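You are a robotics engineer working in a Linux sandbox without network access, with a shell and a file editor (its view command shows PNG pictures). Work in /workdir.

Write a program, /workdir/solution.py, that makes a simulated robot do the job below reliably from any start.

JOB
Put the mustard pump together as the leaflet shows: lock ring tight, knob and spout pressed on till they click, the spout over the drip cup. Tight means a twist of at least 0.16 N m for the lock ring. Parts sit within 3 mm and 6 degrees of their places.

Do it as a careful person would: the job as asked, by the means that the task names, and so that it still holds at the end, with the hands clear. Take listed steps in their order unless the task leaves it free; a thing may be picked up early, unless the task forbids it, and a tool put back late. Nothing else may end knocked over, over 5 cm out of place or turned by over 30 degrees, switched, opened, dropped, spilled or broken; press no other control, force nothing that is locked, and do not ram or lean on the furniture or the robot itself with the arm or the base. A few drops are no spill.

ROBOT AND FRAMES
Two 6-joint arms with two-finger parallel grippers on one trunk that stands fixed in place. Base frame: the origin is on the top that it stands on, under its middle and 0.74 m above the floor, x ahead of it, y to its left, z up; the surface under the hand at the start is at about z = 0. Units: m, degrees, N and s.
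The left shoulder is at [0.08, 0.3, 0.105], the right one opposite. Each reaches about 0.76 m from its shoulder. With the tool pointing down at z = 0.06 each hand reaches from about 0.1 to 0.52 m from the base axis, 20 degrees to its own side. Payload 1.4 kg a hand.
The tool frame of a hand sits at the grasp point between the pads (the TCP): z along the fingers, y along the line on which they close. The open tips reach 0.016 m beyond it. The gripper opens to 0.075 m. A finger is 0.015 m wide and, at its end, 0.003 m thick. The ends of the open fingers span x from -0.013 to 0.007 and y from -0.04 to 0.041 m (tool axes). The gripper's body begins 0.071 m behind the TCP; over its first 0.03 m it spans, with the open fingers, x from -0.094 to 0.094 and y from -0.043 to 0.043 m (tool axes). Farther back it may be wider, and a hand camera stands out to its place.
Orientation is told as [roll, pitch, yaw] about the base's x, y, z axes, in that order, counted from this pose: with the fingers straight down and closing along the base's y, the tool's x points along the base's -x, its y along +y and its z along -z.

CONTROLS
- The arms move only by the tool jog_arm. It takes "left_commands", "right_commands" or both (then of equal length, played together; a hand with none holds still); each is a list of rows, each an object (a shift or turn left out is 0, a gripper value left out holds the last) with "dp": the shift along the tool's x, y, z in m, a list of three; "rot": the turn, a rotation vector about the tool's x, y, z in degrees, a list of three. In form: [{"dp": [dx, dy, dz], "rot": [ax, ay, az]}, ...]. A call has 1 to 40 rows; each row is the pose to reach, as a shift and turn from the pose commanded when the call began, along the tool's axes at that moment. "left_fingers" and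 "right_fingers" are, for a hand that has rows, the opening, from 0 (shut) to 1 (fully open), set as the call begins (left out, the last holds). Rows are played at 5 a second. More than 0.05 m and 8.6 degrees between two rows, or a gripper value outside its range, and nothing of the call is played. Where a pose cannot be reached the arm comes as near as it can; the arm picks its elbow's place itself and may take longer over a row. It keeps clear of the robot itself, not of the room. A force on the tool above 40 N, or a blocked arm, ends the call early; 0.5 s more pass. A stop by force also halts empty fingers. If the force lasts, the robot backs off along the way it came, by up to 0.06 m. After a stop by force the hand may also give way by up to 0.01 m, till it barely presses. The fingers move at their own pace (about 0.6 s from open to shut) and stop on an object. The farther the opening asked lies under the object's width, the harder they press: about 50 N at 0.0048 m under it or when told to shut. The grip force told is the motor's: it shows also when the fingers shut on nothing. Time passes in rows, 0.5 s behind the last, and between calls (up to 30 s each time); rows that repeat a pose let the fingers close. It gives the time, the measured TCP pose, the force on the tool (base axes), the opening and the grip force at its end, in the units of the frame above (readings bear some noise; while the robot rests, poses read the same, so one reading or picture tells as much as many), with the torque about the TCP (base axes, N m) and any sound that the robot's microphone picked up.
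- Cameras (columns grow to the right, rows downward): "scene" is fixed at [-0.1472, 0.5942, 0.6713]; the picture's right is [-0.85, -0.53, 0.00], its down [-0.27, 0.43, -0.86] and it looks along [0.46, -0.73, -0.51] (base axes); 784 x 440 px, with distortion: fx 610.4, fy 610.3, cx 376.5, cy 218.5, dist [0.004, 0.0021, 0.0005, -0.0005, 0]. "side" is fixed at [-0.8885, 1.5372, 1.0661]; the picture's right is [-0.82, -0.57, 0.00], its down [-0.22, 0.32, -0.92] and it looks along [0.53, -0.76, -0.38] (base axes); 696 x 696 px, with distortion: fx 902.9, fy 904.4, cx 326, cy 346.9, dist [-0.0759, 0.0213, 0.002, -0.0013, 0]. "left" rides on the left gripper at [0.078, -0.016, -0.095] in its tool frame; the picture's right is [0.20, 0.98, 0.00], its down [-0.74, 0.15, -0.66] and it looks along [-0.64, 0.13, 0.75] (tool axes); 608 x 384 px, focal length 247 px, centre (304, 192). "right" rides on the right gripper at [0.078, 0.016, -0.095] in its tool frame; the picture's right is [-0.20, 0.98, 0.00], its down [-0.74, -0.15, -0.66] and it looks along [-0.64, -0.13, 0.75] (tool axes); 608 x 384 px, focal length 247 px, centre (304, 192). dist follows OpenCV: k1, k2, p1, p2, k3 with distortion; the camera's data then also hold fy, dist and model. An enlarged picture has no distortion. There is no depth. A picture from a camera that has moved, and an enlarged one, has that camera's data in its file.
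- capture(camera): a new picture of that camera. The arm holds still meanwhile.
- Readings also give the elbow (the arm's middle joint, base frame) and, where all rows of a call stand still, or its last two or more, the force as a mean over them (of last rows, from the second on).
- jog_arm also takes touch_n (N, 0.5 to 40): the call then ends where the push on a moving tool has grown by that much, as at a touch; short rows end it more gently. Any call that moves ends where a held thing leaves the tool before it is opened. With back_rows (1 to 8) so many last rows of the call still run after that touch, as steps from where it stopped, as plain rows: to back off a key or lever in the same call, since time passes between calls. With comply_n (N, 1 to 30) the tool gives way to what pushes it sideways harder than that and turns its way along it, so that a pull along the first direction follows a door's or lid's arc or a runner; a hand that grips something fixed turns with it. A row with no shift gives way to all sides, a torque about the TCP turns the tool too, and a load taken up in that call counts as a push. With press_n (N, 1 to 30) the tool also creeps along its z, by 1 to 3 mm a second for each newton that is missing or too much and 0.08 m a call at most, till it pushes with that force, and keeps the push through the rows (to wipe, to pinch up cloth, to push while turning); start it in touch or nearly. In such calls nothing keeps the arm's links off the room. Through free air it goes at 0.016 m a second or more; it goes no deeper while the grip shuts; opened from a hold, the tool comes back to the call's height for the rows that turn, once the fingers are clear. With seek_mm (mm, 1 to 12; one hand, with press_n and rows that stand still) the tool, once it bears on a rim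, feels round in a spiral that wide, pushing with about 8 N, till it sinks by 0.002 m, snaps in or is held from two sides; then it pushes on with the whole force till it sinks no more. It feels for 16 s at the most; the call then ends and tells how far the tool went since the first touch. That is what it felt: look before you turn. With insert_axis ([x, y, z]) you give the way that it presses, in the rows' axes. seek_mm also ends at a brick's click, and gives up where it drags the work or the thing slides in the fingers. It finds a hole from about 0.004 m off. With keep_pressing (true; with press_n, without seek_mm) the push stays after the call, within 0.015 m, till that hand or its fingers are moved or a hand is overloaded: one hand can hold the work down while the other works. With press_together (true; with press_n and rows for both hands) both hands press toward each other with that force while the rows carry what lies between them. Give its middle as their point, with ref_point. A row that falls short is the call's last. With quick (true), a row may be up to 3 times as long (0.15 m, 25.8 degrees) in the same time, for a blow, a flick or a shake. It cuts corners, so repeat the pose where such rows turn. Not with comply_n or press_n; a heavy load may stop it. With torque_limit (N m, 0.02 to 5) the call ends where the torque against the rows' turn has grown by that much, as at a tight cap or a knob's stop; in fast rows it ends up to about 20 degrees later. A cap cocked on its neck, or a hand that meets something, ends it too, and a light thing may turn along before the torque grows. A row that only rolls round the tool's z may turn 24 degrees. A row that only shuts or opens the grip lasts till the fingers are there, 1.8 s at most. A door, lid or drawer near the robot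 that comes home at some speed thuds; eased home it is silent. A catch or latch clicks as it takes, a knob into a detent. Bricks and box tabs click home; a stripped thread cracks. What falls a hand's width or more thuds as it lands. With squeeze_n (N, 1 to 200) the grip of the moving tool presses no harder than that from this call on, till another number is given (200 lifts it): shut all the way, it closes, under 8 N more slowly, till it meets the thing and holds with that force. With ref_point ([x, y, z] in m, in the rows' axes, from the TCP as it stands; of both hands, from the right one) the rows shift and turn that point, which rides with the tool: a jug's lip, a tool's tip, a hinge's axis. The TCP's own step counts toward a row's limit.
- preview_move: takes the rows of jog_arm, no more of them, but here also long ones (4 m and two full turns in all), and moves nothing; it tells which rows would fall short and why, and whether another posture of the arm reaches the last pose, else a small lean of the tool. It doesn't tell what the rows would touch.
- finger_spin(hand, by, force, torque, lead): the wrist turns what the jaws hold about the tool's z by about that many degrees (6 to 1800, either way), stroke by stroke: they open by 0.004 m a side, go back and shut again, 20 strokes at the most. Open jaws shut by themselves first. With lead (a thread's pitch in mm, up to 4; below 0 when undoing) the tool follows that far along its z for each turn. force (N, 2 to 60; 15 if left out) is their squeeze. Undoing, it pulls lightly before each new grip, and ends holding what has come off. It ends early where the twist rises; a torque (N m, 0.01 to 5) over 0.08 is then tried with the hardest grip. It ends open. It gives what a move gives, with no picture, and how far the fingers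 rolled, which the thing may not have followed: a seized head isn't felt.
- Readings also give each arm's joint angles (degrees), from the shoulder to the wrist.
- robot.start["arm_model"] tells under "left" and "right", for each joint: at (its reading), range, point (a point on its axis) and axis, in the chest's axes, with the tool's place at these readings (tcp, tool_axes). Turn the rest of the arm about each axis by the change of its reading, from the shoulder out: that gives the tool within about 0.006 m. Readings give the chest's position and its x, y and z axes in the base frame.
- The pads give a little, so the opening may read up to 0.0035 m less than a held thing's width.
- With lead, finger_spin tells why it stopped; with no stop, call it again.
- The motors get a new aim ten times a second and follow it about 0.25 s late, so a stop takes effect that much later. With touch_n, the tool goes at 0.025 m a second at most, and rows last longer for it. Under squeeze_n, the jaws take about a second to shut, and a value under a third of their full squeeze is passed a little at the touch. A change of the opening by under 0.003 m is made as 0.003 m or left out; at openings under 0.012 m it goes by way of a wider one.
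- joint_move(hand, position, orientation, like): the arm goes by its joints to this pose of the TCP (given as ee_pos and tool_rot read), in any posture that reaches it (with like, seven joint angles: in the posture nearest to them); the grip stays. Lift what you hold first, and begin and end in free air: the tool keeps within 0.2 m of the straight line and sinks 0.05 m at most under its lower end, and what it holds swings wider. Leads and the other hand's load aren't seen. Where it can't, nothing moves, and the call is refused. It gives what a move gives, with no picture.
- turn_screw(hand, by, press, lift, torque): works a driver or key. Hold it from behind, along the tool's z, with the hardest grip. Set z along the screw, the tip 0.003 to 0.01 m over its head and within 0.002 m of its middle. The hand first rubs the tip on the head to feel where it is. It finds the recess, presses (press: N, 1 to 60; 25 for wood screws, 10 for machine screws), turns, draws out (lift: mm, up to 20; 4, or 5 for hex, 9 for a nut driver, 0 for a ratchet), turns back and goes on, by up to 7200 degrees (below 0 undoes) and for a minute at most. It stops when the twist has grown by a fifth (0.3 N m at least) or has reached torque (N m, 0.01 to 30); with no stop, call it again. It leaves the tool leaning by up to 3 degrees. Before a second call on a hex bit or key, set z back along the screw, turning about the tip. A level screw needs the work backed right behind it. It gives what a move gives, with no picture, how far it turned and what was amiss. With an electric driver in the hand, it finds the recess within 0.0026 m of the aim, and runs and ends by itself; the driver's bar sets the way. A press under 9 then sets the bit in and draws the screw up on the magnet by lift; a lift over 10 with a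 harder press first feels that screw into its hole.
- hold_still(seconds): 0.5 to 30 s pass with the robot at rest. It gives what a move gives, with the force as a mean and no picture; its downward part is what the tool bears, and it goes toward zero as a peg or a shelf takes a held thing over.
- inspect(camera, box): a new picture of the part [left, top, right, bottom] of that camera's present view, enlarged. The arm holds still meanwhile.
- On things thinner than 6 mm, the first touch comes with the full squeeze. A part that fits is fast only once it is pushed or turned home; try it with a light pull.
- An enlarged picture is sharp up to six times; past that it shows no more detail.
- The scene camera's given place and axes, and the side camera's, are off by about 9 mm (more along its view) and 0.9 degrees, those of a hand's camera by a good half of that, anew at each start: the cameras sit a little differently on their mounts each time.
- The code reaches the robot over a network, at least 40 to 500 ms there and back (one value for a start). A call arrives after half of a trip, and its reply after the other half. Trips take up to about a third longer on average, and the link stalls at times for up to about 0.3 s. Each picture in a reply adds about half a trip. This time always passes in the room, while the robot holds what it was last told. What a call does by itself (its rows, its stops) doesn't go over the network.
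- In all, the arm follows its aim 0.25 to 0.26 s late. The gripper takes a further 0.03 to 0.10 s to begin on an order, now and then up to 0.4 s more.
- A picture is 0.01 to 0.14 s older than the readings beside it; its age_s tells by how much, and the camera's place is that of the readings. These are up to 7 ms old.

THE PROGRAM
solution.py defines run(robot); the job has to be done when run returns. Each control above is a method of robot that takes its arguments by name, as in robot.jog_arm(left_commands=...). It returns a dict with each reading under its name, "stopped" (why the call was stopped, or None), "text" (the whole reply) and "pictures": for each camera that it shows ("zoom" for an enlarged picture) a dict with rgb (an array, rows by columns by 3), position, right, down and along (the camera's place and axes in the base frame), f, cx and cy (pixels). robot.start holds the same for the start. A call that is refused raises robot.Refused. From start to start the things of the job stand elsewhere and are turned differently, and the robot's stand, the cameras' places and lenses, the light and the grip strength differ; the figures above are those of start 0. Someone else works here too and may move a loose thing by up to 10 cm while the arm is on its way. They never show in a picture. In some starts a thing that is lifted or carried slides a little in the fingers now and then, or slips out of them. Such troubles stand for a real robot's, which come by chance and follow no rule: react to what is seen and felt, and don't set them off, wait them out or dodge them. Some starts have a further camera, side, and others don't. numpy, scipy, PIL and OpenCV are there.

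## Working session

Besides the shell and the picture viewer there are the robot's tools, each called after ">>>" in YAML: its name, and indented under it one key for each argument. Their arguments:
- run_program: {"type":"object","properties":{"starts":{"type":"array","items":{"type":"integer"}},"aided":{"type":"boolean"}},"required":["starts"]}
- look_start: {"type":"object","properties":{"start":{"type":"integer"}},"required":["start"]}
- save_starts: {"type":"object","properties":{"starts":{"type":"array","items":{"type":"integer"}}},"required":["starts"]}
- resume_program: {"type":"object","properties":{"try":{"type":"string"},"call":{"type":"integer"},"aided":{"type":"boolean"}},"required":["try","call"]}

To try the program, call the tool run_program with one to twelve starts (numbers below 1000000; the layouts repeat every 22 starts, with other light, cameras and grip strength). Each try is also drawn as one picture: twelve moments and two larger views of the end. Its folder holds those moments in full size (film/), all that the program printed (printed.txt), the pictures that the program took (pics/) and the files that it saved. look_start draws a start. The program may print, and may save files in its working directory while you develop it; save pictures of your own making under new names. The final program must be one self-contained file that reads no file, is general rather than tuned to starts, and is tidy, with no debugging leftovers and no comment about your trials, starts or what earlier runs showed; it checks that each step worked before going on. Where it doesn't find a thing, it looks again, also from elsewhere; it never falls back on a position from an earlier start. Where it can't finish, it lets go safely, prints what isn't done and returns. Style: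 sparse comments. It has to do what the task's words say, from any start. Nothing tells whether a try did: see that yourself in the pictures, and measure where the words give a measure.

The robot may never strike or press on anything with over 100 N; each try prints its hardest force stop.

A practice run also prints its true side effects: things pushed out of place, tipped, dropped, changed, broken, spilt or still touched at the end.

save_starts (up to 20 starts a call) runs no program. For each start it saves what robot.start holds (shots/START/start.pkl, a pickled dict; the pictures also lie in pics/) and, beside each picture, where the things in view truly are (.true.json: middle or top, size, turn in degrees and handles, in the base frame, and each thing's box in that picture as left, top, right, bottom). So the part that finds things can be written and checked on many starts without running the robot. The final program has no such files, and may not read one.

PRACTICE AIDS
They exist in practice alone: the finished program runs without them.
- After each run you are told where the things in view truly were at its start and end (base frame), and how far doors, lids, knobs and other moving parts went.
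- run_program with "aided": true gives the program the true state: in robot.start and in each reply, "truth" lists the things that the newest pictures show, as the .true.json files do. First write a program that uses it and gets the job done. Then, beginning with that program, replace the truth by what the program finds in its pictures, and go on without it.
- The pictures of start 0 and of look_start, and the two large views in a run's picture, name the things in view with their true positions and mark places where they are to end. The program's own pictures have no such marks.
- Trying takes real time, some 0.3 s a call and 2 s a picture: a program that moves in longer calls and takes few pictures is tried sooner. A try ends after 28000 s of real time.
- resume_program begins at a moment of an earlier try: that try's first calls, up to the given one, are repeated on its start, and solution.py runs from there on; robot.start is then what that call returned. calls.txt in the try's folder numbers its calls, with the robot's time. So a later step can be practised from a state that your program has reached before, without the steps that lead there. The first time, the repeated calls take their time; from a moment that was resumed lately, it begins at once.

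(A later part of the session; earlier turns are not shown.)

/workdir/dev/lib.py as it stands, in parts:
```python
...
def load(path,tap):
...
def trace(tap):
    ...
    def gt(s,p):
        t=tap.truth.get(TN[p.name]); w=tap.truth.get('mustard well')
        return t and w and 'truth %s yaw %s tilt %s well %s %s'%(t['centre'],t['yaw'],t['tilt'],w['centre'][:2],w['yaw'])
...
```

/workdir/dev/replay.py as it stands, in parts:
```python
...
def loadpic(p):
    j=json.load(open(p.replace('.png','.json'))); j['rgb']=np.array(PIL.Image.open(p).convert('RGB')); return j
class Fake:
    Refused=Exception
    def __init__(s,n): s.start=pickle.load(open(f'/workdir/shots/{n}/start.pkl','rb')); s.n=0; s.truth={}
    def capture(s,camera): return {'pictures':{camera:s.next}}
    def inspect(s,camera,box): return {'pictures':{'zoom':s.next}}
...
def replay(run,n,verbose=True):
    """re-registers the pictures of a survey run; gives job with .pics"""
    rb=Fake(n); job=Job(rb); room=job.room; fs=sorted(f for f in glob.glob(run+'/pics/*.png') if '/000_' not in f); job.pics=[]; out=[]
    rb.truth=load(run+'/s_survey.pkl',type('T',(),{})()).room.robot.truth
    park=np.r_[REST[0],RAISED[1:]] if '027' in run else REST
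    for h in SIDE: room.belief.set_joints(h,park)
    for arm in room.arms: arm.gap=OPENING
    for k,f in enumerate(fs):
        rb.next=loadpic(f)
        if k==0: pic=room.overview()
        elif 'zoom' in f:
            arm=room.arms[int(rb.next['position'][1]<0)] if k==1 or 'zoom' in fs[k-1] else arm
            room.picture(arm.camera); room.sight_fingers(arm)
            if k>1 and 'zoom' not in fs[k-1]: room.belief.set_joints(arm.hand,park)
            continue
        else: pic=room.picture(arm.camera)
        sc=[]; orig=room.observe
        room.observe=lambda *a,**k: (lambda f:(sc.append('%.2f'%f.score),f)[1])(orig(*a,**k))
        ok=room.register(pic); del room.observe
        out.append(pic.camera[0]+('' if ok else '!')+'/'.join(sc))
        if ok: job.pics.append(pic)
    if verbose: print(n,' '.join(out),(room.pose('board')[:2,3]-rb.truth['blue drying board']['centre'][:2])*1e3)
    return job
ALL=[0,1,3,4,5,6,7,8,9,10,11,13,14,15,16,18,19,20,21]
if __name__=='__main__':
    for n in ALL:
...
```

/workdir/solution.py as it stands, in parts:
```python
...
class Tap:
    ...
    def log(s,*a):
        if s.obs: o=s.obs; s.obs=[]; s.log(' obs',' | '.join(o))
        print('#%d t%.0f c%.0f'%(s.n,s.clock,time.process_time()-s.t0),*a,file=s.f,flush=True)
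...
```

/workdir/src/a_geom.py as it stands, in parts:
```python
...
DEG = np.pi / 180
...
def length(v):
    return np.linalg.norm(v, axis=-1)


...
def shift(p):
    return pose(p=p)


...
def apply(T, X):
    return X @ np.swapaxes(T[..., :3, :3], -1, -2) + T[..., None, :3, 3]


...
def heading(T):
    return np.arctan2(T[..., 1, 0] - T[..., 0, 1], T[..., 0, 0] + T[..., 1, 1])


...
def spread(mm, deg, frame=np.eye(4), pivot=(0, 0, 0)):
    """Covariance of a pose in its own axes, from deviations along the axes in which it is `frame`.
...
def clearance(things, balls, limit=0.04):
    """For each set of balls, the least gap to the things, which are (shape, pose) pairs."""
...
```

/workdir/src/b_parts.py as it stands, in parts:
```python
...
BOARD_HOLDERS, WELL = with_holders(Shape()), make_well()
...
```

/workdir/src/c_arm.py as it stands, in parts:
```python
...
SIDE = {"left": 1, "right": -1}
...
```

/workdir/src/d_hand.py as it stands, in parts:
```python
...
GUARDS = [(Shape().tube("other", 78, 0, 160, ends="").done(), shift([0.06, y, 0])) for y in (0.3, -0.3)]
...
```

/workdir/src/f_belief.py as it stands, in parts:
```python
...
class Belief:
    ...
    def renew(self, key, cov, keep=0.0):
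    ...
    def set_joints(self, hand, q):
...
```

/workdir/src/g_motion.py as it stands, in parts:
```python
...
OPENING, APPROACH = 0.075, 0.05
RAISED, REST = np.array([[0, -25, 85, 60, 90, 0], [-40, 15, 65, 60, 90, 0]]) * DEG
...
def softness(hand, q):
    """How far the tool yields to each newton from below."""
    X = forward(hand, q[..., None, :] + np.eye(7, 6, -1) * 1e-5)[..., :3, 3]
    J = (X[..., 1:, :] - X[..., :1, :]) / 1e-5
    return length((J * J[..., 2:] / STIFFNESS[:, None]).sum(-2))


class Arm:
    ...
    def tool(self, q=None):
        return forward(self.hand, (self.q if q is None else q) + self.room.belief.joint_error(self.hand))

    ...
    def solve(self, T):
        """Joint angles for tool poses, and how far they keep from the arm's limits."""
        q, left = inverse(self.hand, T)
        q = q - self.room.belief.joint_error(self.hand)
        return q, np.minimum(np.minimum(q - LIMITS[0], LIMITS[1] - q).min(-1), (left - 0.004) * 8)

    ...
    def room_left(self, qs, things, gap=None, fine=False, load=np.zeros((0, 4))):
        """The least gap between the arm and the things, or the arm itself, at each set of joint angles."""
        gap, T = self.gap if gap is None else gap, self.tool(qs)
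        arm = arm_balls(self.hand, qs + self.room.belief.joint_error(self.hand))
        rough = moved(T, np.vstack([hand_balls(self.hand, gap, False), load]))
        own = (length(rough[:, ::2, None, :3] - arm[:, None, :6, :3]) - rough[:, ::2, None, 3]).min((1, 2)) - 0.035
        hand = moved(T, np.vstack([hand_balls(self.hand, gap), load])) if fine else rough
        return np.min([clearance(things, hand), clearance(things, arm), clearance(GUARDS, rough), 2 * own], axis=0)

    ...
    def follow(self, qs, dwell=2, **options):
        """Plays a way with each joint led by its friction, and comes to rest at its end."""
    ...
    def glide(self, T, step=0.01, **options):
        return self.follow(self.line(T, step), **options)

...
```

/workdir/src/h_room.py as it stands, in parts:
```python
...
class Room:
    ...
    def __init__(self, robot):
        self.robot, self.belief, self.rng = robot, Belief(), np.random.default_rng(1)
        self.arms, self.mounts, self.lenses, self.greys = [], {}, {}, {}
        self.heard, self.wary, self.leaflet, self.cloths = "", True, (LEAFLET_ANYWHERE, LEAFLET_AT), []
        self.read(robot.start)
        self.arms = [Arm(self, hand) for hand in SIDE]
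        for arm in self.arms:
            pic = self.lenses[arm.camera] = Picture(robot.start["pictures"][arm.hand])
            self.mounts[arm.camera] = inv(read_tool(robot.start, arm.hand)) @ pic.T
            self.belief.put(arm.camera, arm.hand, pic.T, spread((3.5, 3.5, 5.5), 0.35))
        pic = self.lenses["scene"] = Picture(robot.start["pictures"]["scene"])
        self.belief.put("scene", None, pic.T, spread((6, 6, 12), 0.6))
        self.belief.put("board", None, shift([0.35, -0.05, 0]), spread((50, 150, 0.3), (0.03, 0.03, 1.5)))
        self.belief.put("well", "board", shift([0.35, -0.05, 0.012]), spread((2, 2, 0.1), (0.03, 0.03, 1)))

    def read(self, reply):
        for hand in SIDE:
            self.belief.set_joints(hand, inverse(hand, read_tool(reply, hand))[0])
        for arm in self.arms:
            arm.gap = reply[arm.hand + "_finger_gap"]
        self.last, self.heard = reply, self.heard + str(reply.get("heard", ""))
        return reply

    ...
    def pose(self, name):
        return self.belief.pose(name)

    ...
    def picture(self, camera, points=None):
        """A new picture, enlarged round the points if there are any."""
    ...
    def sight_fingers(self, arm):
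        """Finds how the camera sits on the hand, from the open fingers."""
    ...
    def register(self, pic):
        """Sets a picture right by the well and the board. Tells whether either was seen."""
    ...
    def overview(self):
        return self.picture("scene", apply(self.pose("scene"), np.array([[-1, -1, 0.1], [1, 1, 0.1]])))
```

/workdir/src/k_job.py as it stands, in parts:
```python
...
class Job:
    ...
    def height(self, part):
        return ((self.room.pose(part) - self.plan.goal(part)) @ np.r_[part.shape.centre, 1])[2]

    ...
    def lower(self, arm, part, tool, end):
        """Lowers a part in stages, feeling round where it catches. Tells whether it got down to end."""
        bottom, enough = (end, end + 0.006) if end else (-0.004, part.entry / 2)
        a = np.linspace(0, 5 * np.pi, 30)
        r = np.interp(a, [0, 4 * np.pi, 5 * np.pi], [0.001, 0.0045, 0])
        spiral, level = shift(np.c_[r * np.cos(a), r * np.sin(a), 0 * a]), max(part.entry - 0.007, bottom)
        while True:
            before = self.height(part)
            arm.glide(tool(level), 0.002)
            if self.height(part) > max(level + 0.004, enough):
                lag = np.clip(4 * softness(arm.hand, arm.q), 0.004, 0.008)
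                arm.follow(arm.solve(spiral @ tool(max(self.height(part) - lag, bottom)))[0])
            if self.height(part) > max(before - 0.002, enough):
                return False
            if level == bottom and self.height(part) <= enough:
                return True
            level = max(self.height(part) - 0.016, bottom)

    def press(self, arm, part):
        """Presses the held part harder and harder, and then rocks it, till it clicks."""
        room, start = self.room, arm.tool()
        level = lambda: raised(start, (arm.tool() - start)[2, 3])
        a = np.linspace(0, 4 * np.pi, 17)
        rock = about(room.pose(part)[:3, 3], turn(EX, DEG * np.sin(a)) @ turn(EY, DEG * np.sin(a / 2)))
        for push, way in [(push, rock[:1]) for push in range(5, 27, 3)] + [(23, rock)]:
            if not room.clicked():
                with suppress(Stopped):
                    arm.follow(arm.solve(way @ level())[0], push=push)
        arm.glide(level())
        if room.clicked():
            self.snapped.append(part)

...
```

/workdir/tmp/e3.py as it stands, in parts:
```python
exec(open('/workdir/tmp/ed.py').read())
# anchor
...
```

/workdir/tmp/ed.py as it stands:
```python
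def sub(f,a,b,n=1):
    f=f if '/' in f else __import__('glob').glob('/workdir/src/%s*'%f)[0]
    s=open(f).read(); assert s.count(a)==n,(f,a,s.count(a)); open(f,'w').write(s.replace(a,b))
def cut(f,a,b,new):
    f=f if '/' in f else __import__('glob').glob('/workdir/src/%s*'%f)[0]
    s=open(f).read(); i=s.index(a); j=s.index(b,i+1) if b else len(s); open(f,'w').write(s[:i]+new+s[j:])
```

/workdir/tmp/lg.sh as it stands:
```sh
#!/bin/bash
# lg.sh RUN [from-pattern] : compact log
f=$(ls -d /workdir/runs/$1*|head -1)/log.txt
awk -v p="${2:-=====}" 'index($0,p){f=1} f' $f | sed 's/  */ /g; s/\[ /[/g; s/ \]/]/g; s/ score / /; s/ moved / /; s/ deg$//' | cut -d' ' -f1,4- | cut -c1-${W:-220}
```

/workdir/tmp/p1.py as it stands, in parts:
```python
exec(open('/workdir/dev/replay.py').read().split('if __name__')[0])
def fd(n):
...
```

```bash
cd /workdir; cat > tmp/press.py <<'E'
import glob,re,sys
for d in sorted(glob.glob('/workdir/runs/0%s*'%sys.argv[1])):
    try: L=open(d+'/log.txt').read().split('\n'); C=open(d+'/calls.txt').read().split('\n')
    except: continue
    out=[]; part=''; arm=''
    for i,l in enumerate(L):
        if '=====' in l: part=l.split()[-1]
        if ' glide ' in l: arm=l.split(' glide ')[1][0]
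        if 'lowered True' in l and part in('knob','spout'):
            a=int(l.split()[0][1:]); b=None; bl=0
            for m in L[i+1:]:
                if 'blocked' in m: bl+=1
                if 'snap' in m: b=int(m.split()[0][1:]); break
                if ' grip ' in m: break
            n=sum('jog_arm' in c for c in C if c and c.split()[0].isdigit() and a<int(c.split()[0])<=(b or 0))
            out.append('%s%s:%s%s'%(part[0],arm,2+3*n if b else 'NO','b'*bl))
    if out: print(d[-11:].strip('/s'),' '.join(out),end=' | ')
E
python3 tmp/press.py '[34][0-9]'
```

```text
032_start17 sl:NObbbbbbbbbbbbbb sl:NObbbbbbbbbbbbb sl:NObbbbbbbbbbbb sl:NObbbbbbbbbbb sl:NObbbbbbbbbb sl:NObbbbbbbbb sl:NObbbbbbbb sl:NObbbbbbb sl:NObbbbbb sl:NObbbbb sl:NObbbb sl:NObbb sl:NObb sl:NOb | 032_start7 sl:20 | 033_start7 kr:20 sl:17 | 035_start10 kr:17 sl:17 | 035_start17 kr:17 sl:17 | 035_start4 kl:NOb kr:20 sl:17b | 038_start0 kr:20 sl:NObbbb sr:20 | 038_start1 kr:20 sl:20 | 038_start3 kr:20 sr:17 | 038_start5 kr:20 sl:20 | 038_start6 kr:17 | 042_start14 kr:14 sr:17 | 042_start6 kr:17 sl:20 | 042_start8 kr:14 sl:20 | 042_start9 kr:17 sl:26bbb | 044_start11 kr:20 sl:20b | 044_start13 kr:17 sl:17 | 044_start15 kl:23b sl:17 | 044_start16 kr:17 sr:23 | 044_start18 kr:20 sl:17 | 044_start19 kr:17 | 045_start19 kr:20 sr:17 | 045_start20 kr:20 sr:17 | 045_start21 kr:14 sl:23b | 045_start25 kr:20 sl:20 | 47_start112 kr:17 sl:20 | 47_start122 kr:17 sl:23bbbb | 
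```

```bash
cd /workdir; cat > tmp/e.py <<'E'
exec(open('/workdir/tmp/ed.py').read())
sub('g_','''        own = (length(rough[:, ::2, None, :3] - arm[:, None, :6, :3]) - rough[:, ::2, None, 3]).min((1, 2)) - 0.035
''','''        own = (length(rough[:, ::2, None, :3] - arm[:, None, :6, :3]) - rough[:, ::2, None, 3]).min((1, 2))
        own = 2 * (own - 0.035) if fine else np.where(own > 0.033, np.inf, own - 0.033)
''')
sub('g_','clearance(GUARDS, rough), 2 * own]','clearance(GUARDS, rough), own]')
cut('k_','        spiral, level = shift(','    def press(','''        spiral, level = shift(np.c_[r * np.cos(a), r * np.sin(a), 0 * a]), max(part.entry - 0.007, bottom)
        soft, shove = softness(arm.hand, arm.q), 0
        while True:
            before = self.height(part)
            arm.glide(tool(level), 0.002)
            if self.height(part) > max(level + 0.004, enough):
                lag = np.clip(4 * soft, 0.004, 0.008)
                arm.follow(arm.solve(spiral @ tool(max(self.height(part) - lag, bottom) - shove))[0])
            if level <= bottom and self.height(part) <= enough:
                return True
            if self.height(part) > max(before - 0.002, enough):
                if shove:
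                    return False
                shove = 2 * soft
            level = max(self.height(part) - 0.016, bottom) - shove

''')
sub('k_','range(5, 27, 3)','range(5, 33, 3)')
E
python3 tmp/e.py; cat > tmp/t2.py <<'E'
exec(open('/workdir/dev/replay.py').read().split("if __name__")[0])
import re
def rep(run,prior):
    fs=sorted(f for f in glob.glob(run+'/pics/*.png')); st={'pictures':{}}
    rb=Fake(0); rb.start=dict(rb.start); 
    n=int(run.split('start')[1]); rb.start=pickle.load(open(f'/workdir/shots/{n}/start.pkl','rb'))
    job=Job(rb); room=job.room; room.belief.renew('well',prior)
    fs=[f for f in fs if '/000_' not in f]; out=[]; z=0
    for h in SIDE: room.belief.set_joints(h,REST)
    for arm in room.arms: arm.gap=OPENING
    for k,f in enumerate(fs):
        rb.next=loadpic(f)
        if k==0: pic=room.overview()
        elif 'zoom' in f:
            arm=room.arms[z//2]; z+=1
            room.picture(arm.camera); room.sight_fingers(arm)
            if z%2==0: room.belief.set_joints(arm.hand,REST)
            if z==4: break
            continue
        else: pic=room.picture(arm.camera)
        sc=[]; orig=room.observe
        room.observe=lambda *a,**k: (lambda f:(sc.append(f.score if f.count>20 else np.nan),f)[1])(orig(*a,**k))
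        ok=room.register(pic); del room.observe
        out.append(sc[1:] if ok else [0,0])
    tr={t['name']:t for f in glob.glob(f'/workdir/shots/{n}/pics/*.true.json') for t in (lambda j: j if isinstance(j,list) else j['things'])(json.load(open(f)))}
    B,W=room.pose('board'),room.pose('well'); w=tr.get('mustard well'); b=tr.get('blue drying board')
    wc=apply(W,WELL.centre[None])[0]
    return 'B%s W%s y%.1f sc%s min%.2f'%(((B[:2,3]-b['centre'][:2])*1e3).round() if b else '',((wc[:2]-w['centre'][:2])*1e3).round() if w else '',heading(W)/DEG-90-(w['yaw'] if w else -90),np.nanmean(out,0),np.nanmin(out))
for run in sys.argv[1:]:
    print(run[-12:],' || '.join(rep(run,p) for p in (spread((2,2,.1),(.03,.03,1)),spread((8,8,.1),(.03,.03,4)))),flush=True)
E
ls shots | tr '\n' ' '; ls shots/0 shots/0/pics | head -20
```

```text
0 1 10 11 13 14 15 16 17 18 19 20 21 3 4 5 6 7 8 9 shots/0:
pics
start.pkl

shots/0/pics:
000_left.json
000_left.png
000_left.true.json
000_right.json
000_right.png
000_right.true.json
000_scene.json
000_scene.png
000_scene.true.json
000_side.json
000_side.png
000_side.true.json
```

>>> save_starts:
  starts: [112,122]

```text
shots/112: start.pkl, pics/000_scene.true.json, pics/000_right.true.json, pics/000_left.true.json, pics/000_side.true.json
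shots/122: start.pkl, pics/000_scene.true.json, pics/000_right.true.json, pics/000_left.true.json, pics/000_side.true.json
```

```bash
cd /workdir; python3 tmp/t2.py runs/047_start122 runs/047_start112 runs/044_start1[1356] runs/038_start[015] 2>&1 | sed 's/  */ /g' > tmp/o1.txt & cd /workdir; python3 tmp/t2.py runs/044_start1[89] runs/045_start2[01] runs/042_start{6,8,9,14} runs/038_start3 2>&1 | sed 's/  */ /g' > tmp/o2.txt; wait; cat tmp/o1.txt tmp/o2.txt
```

```text
047_start122 B W[15. 1.] y-0.3 sc[0.69 0.69] min0.48 || B W[16. -0.] y-0.1 sc[0.72 0.72] min0.47
047_start112 B W y-1.0 sc[0.71 0.7 ] min0.55 || B W y-1.7 sc[0.69 0.68] min0.50
/044_start11 B[2. 0.] W[2. 1.] y0.1 sc[0.63 0.65] min0.50 || B[2. 1.] W[2. 2.] y0.1 sc[0.64 0.64] min0.50
/044_start13 B W y0.9 sc[0.73 0.69] min0.58 || B W y0.6 sc[0.72 0.69] min0.58
/044_start15 B[2. 3.] W[2. 2.] y0.6 sc[0.68 0.69] min0.56 || B[2. 3.] W[2. 3.] y0.7 sc[0.66 0.67] min0.54
/044_start16 B[-10. -5.] W[-10. -4.] y-1.5 sc[0.66 0.64] min0.33 || B[-10. -5.] W[-10. -4.] y-1.5 sc[0.66 0.64] min0.28
s/038_start0 B W y2.6 sc[0.65 0.65] min0.50 || B W y3.0 sc[0.67 0.7 ] min0.50
s/038_start1 B[ 3. -2.] W[ 2. -1.] y-0.6 sc[0.72 0.74] min0.51 || B[ 3. -2.] W[ 2. -1.] y-0.6 sc[0.73 0.74] min0.58
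s/038_start5 B[-4. -7.] W[-5. -6.] y-1.7 sc[0.63 0.67] min0.51 || B[-4. -7.] W[-5. -6.] y-1.9 sc[0.63 0.67] min0.50
/044_start18 B W[0. 1.] y-0.4 sc[0.67 0.66] min0.49 || B W[0. 2.] y-0.4 sc[0.67 0.66] min0.49
/044_start19 B[ 6. -6.] W[ 6. -6.] y-0.9 sc[0.7 0.69] min0.55 || B[ 6. -6.] W[ 6. -6.] y-0.9 sc[0.7 0.69] min0.55
/045_start20 B[-7. -2.] W[-7. -1.] y-1.6 sc[0.67 0.68] min0.55 || B[-7. -2.] W[-7. -1.] y-1.6 sc[0.67 0.68] min0.55
/045_start21 B[-3. -1.] W[-3. 0.] y-0.3 sc[0.69 0.7 ] min0.51 || B[-3. -0.] W[-3. 1.] y-0.3 sc[0.68 0.7 ] min0.48
s/042_start6 B[ 3. 10.] W[3. 9.] y1.8 sc[0.65 0.65] min0.41 || B[ 3. 10.] W[3. 9.] y1.7 sc[0.65 0.65] min0.41
s/042_start8 B[5. 2.] W[6. 2.] y0.2 sc[0.61 0.7 ] min0.45 || B[5. 2.] W[6. 2.] y0.2 sc[0.63 0.69] min0.46
s/042_start9 B[ 4. -7.] W[ 3. -6.] y-2.2 sc[0.66 0.6 ] min0.44 || B[ 3. -7.] W[ 3. -6.] y-2.0 sc[0.65 0.61] min0.41
/042_start14 B[4. 1.] W[3. 0.] y0.5 sc[0.7 0.69] min0.53 || B[4. 2.] W[3. 1.] y0.7 sc[0.71 0.69] min0.56
s/038_start3 B[ 5. -3.] W[ 5. -3.] y0.3 sc[0.64 0.69] min0.50 || B[ 5. -3.] W[ 5. -3.] y0.2 sc[0.64 0.69] min0.50
```

```bash
cd /workdir; python3 - <<'E'
exec(open('/workdir/tmp/ed.py').read())
sub('h_','spread((2, 2, 0.1), (0.03, 0.03, 1)))','spread((6, 6, 0.1), (0.03, 0.03, 3.5)))')
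E
grep -H "STOPPED" runs/0[234]*/log.txt | grep -v "torque grew\|blocked" | cut -c1-170 | head -20; grep -H -B3 "thud" runs/04*/log.txt | grep -v "obs" | grep "thud" | cut -c1-80 | head -20; grep -c "" /dev/null; grep -h "not where it was" runs/04*/log.txt | cut -d' ' -f6-9 | sort | uniq -c
```

```text
runs/024_start8/log.txt:#365 t674 c1 STOPPED stopped in row 11 (right hand): the held thing left the tool; the commanded pose is now the measured one
runs/035_start4/log.txt:#79 t215 c43 STOPPED stopped in row 14 (right hand): the held thing left the tool; the commanded pose is now the measured one
runs/042_start13/log.txt:#373 t785 c83 SOUND heard thud
runs/042_start14/log.txt:#236 t487 c74 SOUND heard thud
runs/042_start6/log.txt:#237 t498 c58 SOUND heard thud
runs/042_start8/log.txt:#175 t356 c47 SOUND heard thud
runs/044_start11/log.txt:#191 t385 c46 SOUND heard thud
runs/044_start13/log.txt:#171 t377 c45 SOUND heard thud
runs/044_start15/log.txt:#173 t416 c47 SOUND heard thud
runs/044_start18/log.txt:#184 t407 c44 SOUND heard thud
runs/044_start19/log.txt:#221 t431 c55 SOUND heard thud
runs/045_start19/log.txt:#194 t374 c59 SOUND heard thud
runs/045_start20/log.txt:#209 t414 c54 SOUND heard thud
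runs/045_start21/log.txt:#169 t438 c49 SOUND heard thud
runs/045_start25/log.txt:#197 t469 c52 SOUND heard thud
runs/047_start112/log.txt:#195 t399 c50 SOUND heard thud
runs/047_start122/log.txt:#395 t964 c86 SOUND heard thud
0
      1 the barrel is not
      1 the drip cup is
      3 the lock ring is
      1 the spout is not
```

```bash
cd /workdir; W=190 tmp/lg.sh 035_start4 | awk '{n=substr($1,2)+0} (n>=74&&n<=112)' | grep -v "obs\|settle" | head -24; W=190 tmp/lg.sh 024_start8 | awk '{n=substr($1,2)+0} (n>=360&&n<=368)' | grep -v "obs\|settle"
```

```text
#78 grip r 43.4 55.5
#79 STOPPED stopped in row 14 (right hand): the held thing left the tool; the commanded pose is now the measured one
#79 TROUBLE Stopped the right arm was stopped: stopped in row 14 (right hand): the held thing left the tool; the commanded pose is now the measured one truth [0.305, 0.015, 0.029] yaw 83.0 t
#83 grip r 55.0 0.0
#84 glide r z 141.3 [-0.12 0.35 -4.51] F [-3.0, -4.9, -3.7] T [0.04, 0.0, -0.03]
#86 travel l [-4 -14 113 52 52 112] [-1.26 0.81 -1.5]
#88 travel l [66 -20 100 78 104 87] [1.93 -3.96 0.53]
#90 travel l [0 11 78 71 53 109] [-1.87 3.16 0.86]
#92 travel l [-40 15 65 60 90 0] [-2.15 0.27 -1.4]
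#93 travel r [36 5 77 74 93 -71] [-2.24 -0.27 -1.66]
#95 travel r [64 -13 97 80 109 -52] [1.38 -0.06 -0.84]
#97 travel r [60 11 75 59 98 99] [0.71 -0.43 -1.17]
#99 travel r [-40 15 65 60 90 0] [-1.18 0.04 2.44]
#100 FOUND [('lid', [317, 14, 29], 1)]
#100 GRASP lid right 0 tilt 30 [317.0 14.4 12.0] yaw 172.0 lean 0.8
#102 travel r [43 30 75 81 61 -99] [2.7 -3.5 -0.29]
#111 grip r 43.4 56.3
#112 glide r z 88.4 [0.76 0.49 -4.] F [1.7, 2.1, -3.4] T [-0.04, 0.02, -0.08]
```

```bash
cd /workdir && cat tmp/build.sh && wc src/*.py && ls runs | tail -20
```

```text
#!/bin/bash
# build.sh [dev] : the single file; with dev, logging is appended
cd /workdir
cat src/*.py > solution.py
if [ "$1" = dev ]; then
  python3 - >> solution.py <<'P'
s=open('/workdir/dev/lib.py').read()
print('\n\nimport os,sys,pickle,json,time')
print(s[s.index('np.set_printoptions'):])
print('def run(robot): devrun(robot)')
P
fi
python3 -c "import ast;ast.parse(open('solution.py').read())"; wc solution.py
   321   1905  13419 src/a_geom.py
   125   1000   7207 src/b_parts.py
    50    410   2415 src/c_arm.py
    70    533   3432 src/d_hand.py
   182   1241   8747 src/e_see.py
    82    448   3329 src/f_belief.py
   255   1683  13850 src/g_motion.py
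   307   1908  16449 src/h_room.py
   262   2122  15940 src/i_find.py
   222   1586  13319 src/j_plan.py
   403   2097  19250 src/k_job.py
  2279  14933 117357 total
042_start8
042_start9
043_start13
044_start11
044_start13
044_start15
044_start16
044_start18
044_start19
045_start19
045_start20
045_start21
045_start25
046_start111
046_start114
046_start115
046_start116
046_start117
047_start112
047_start122
```

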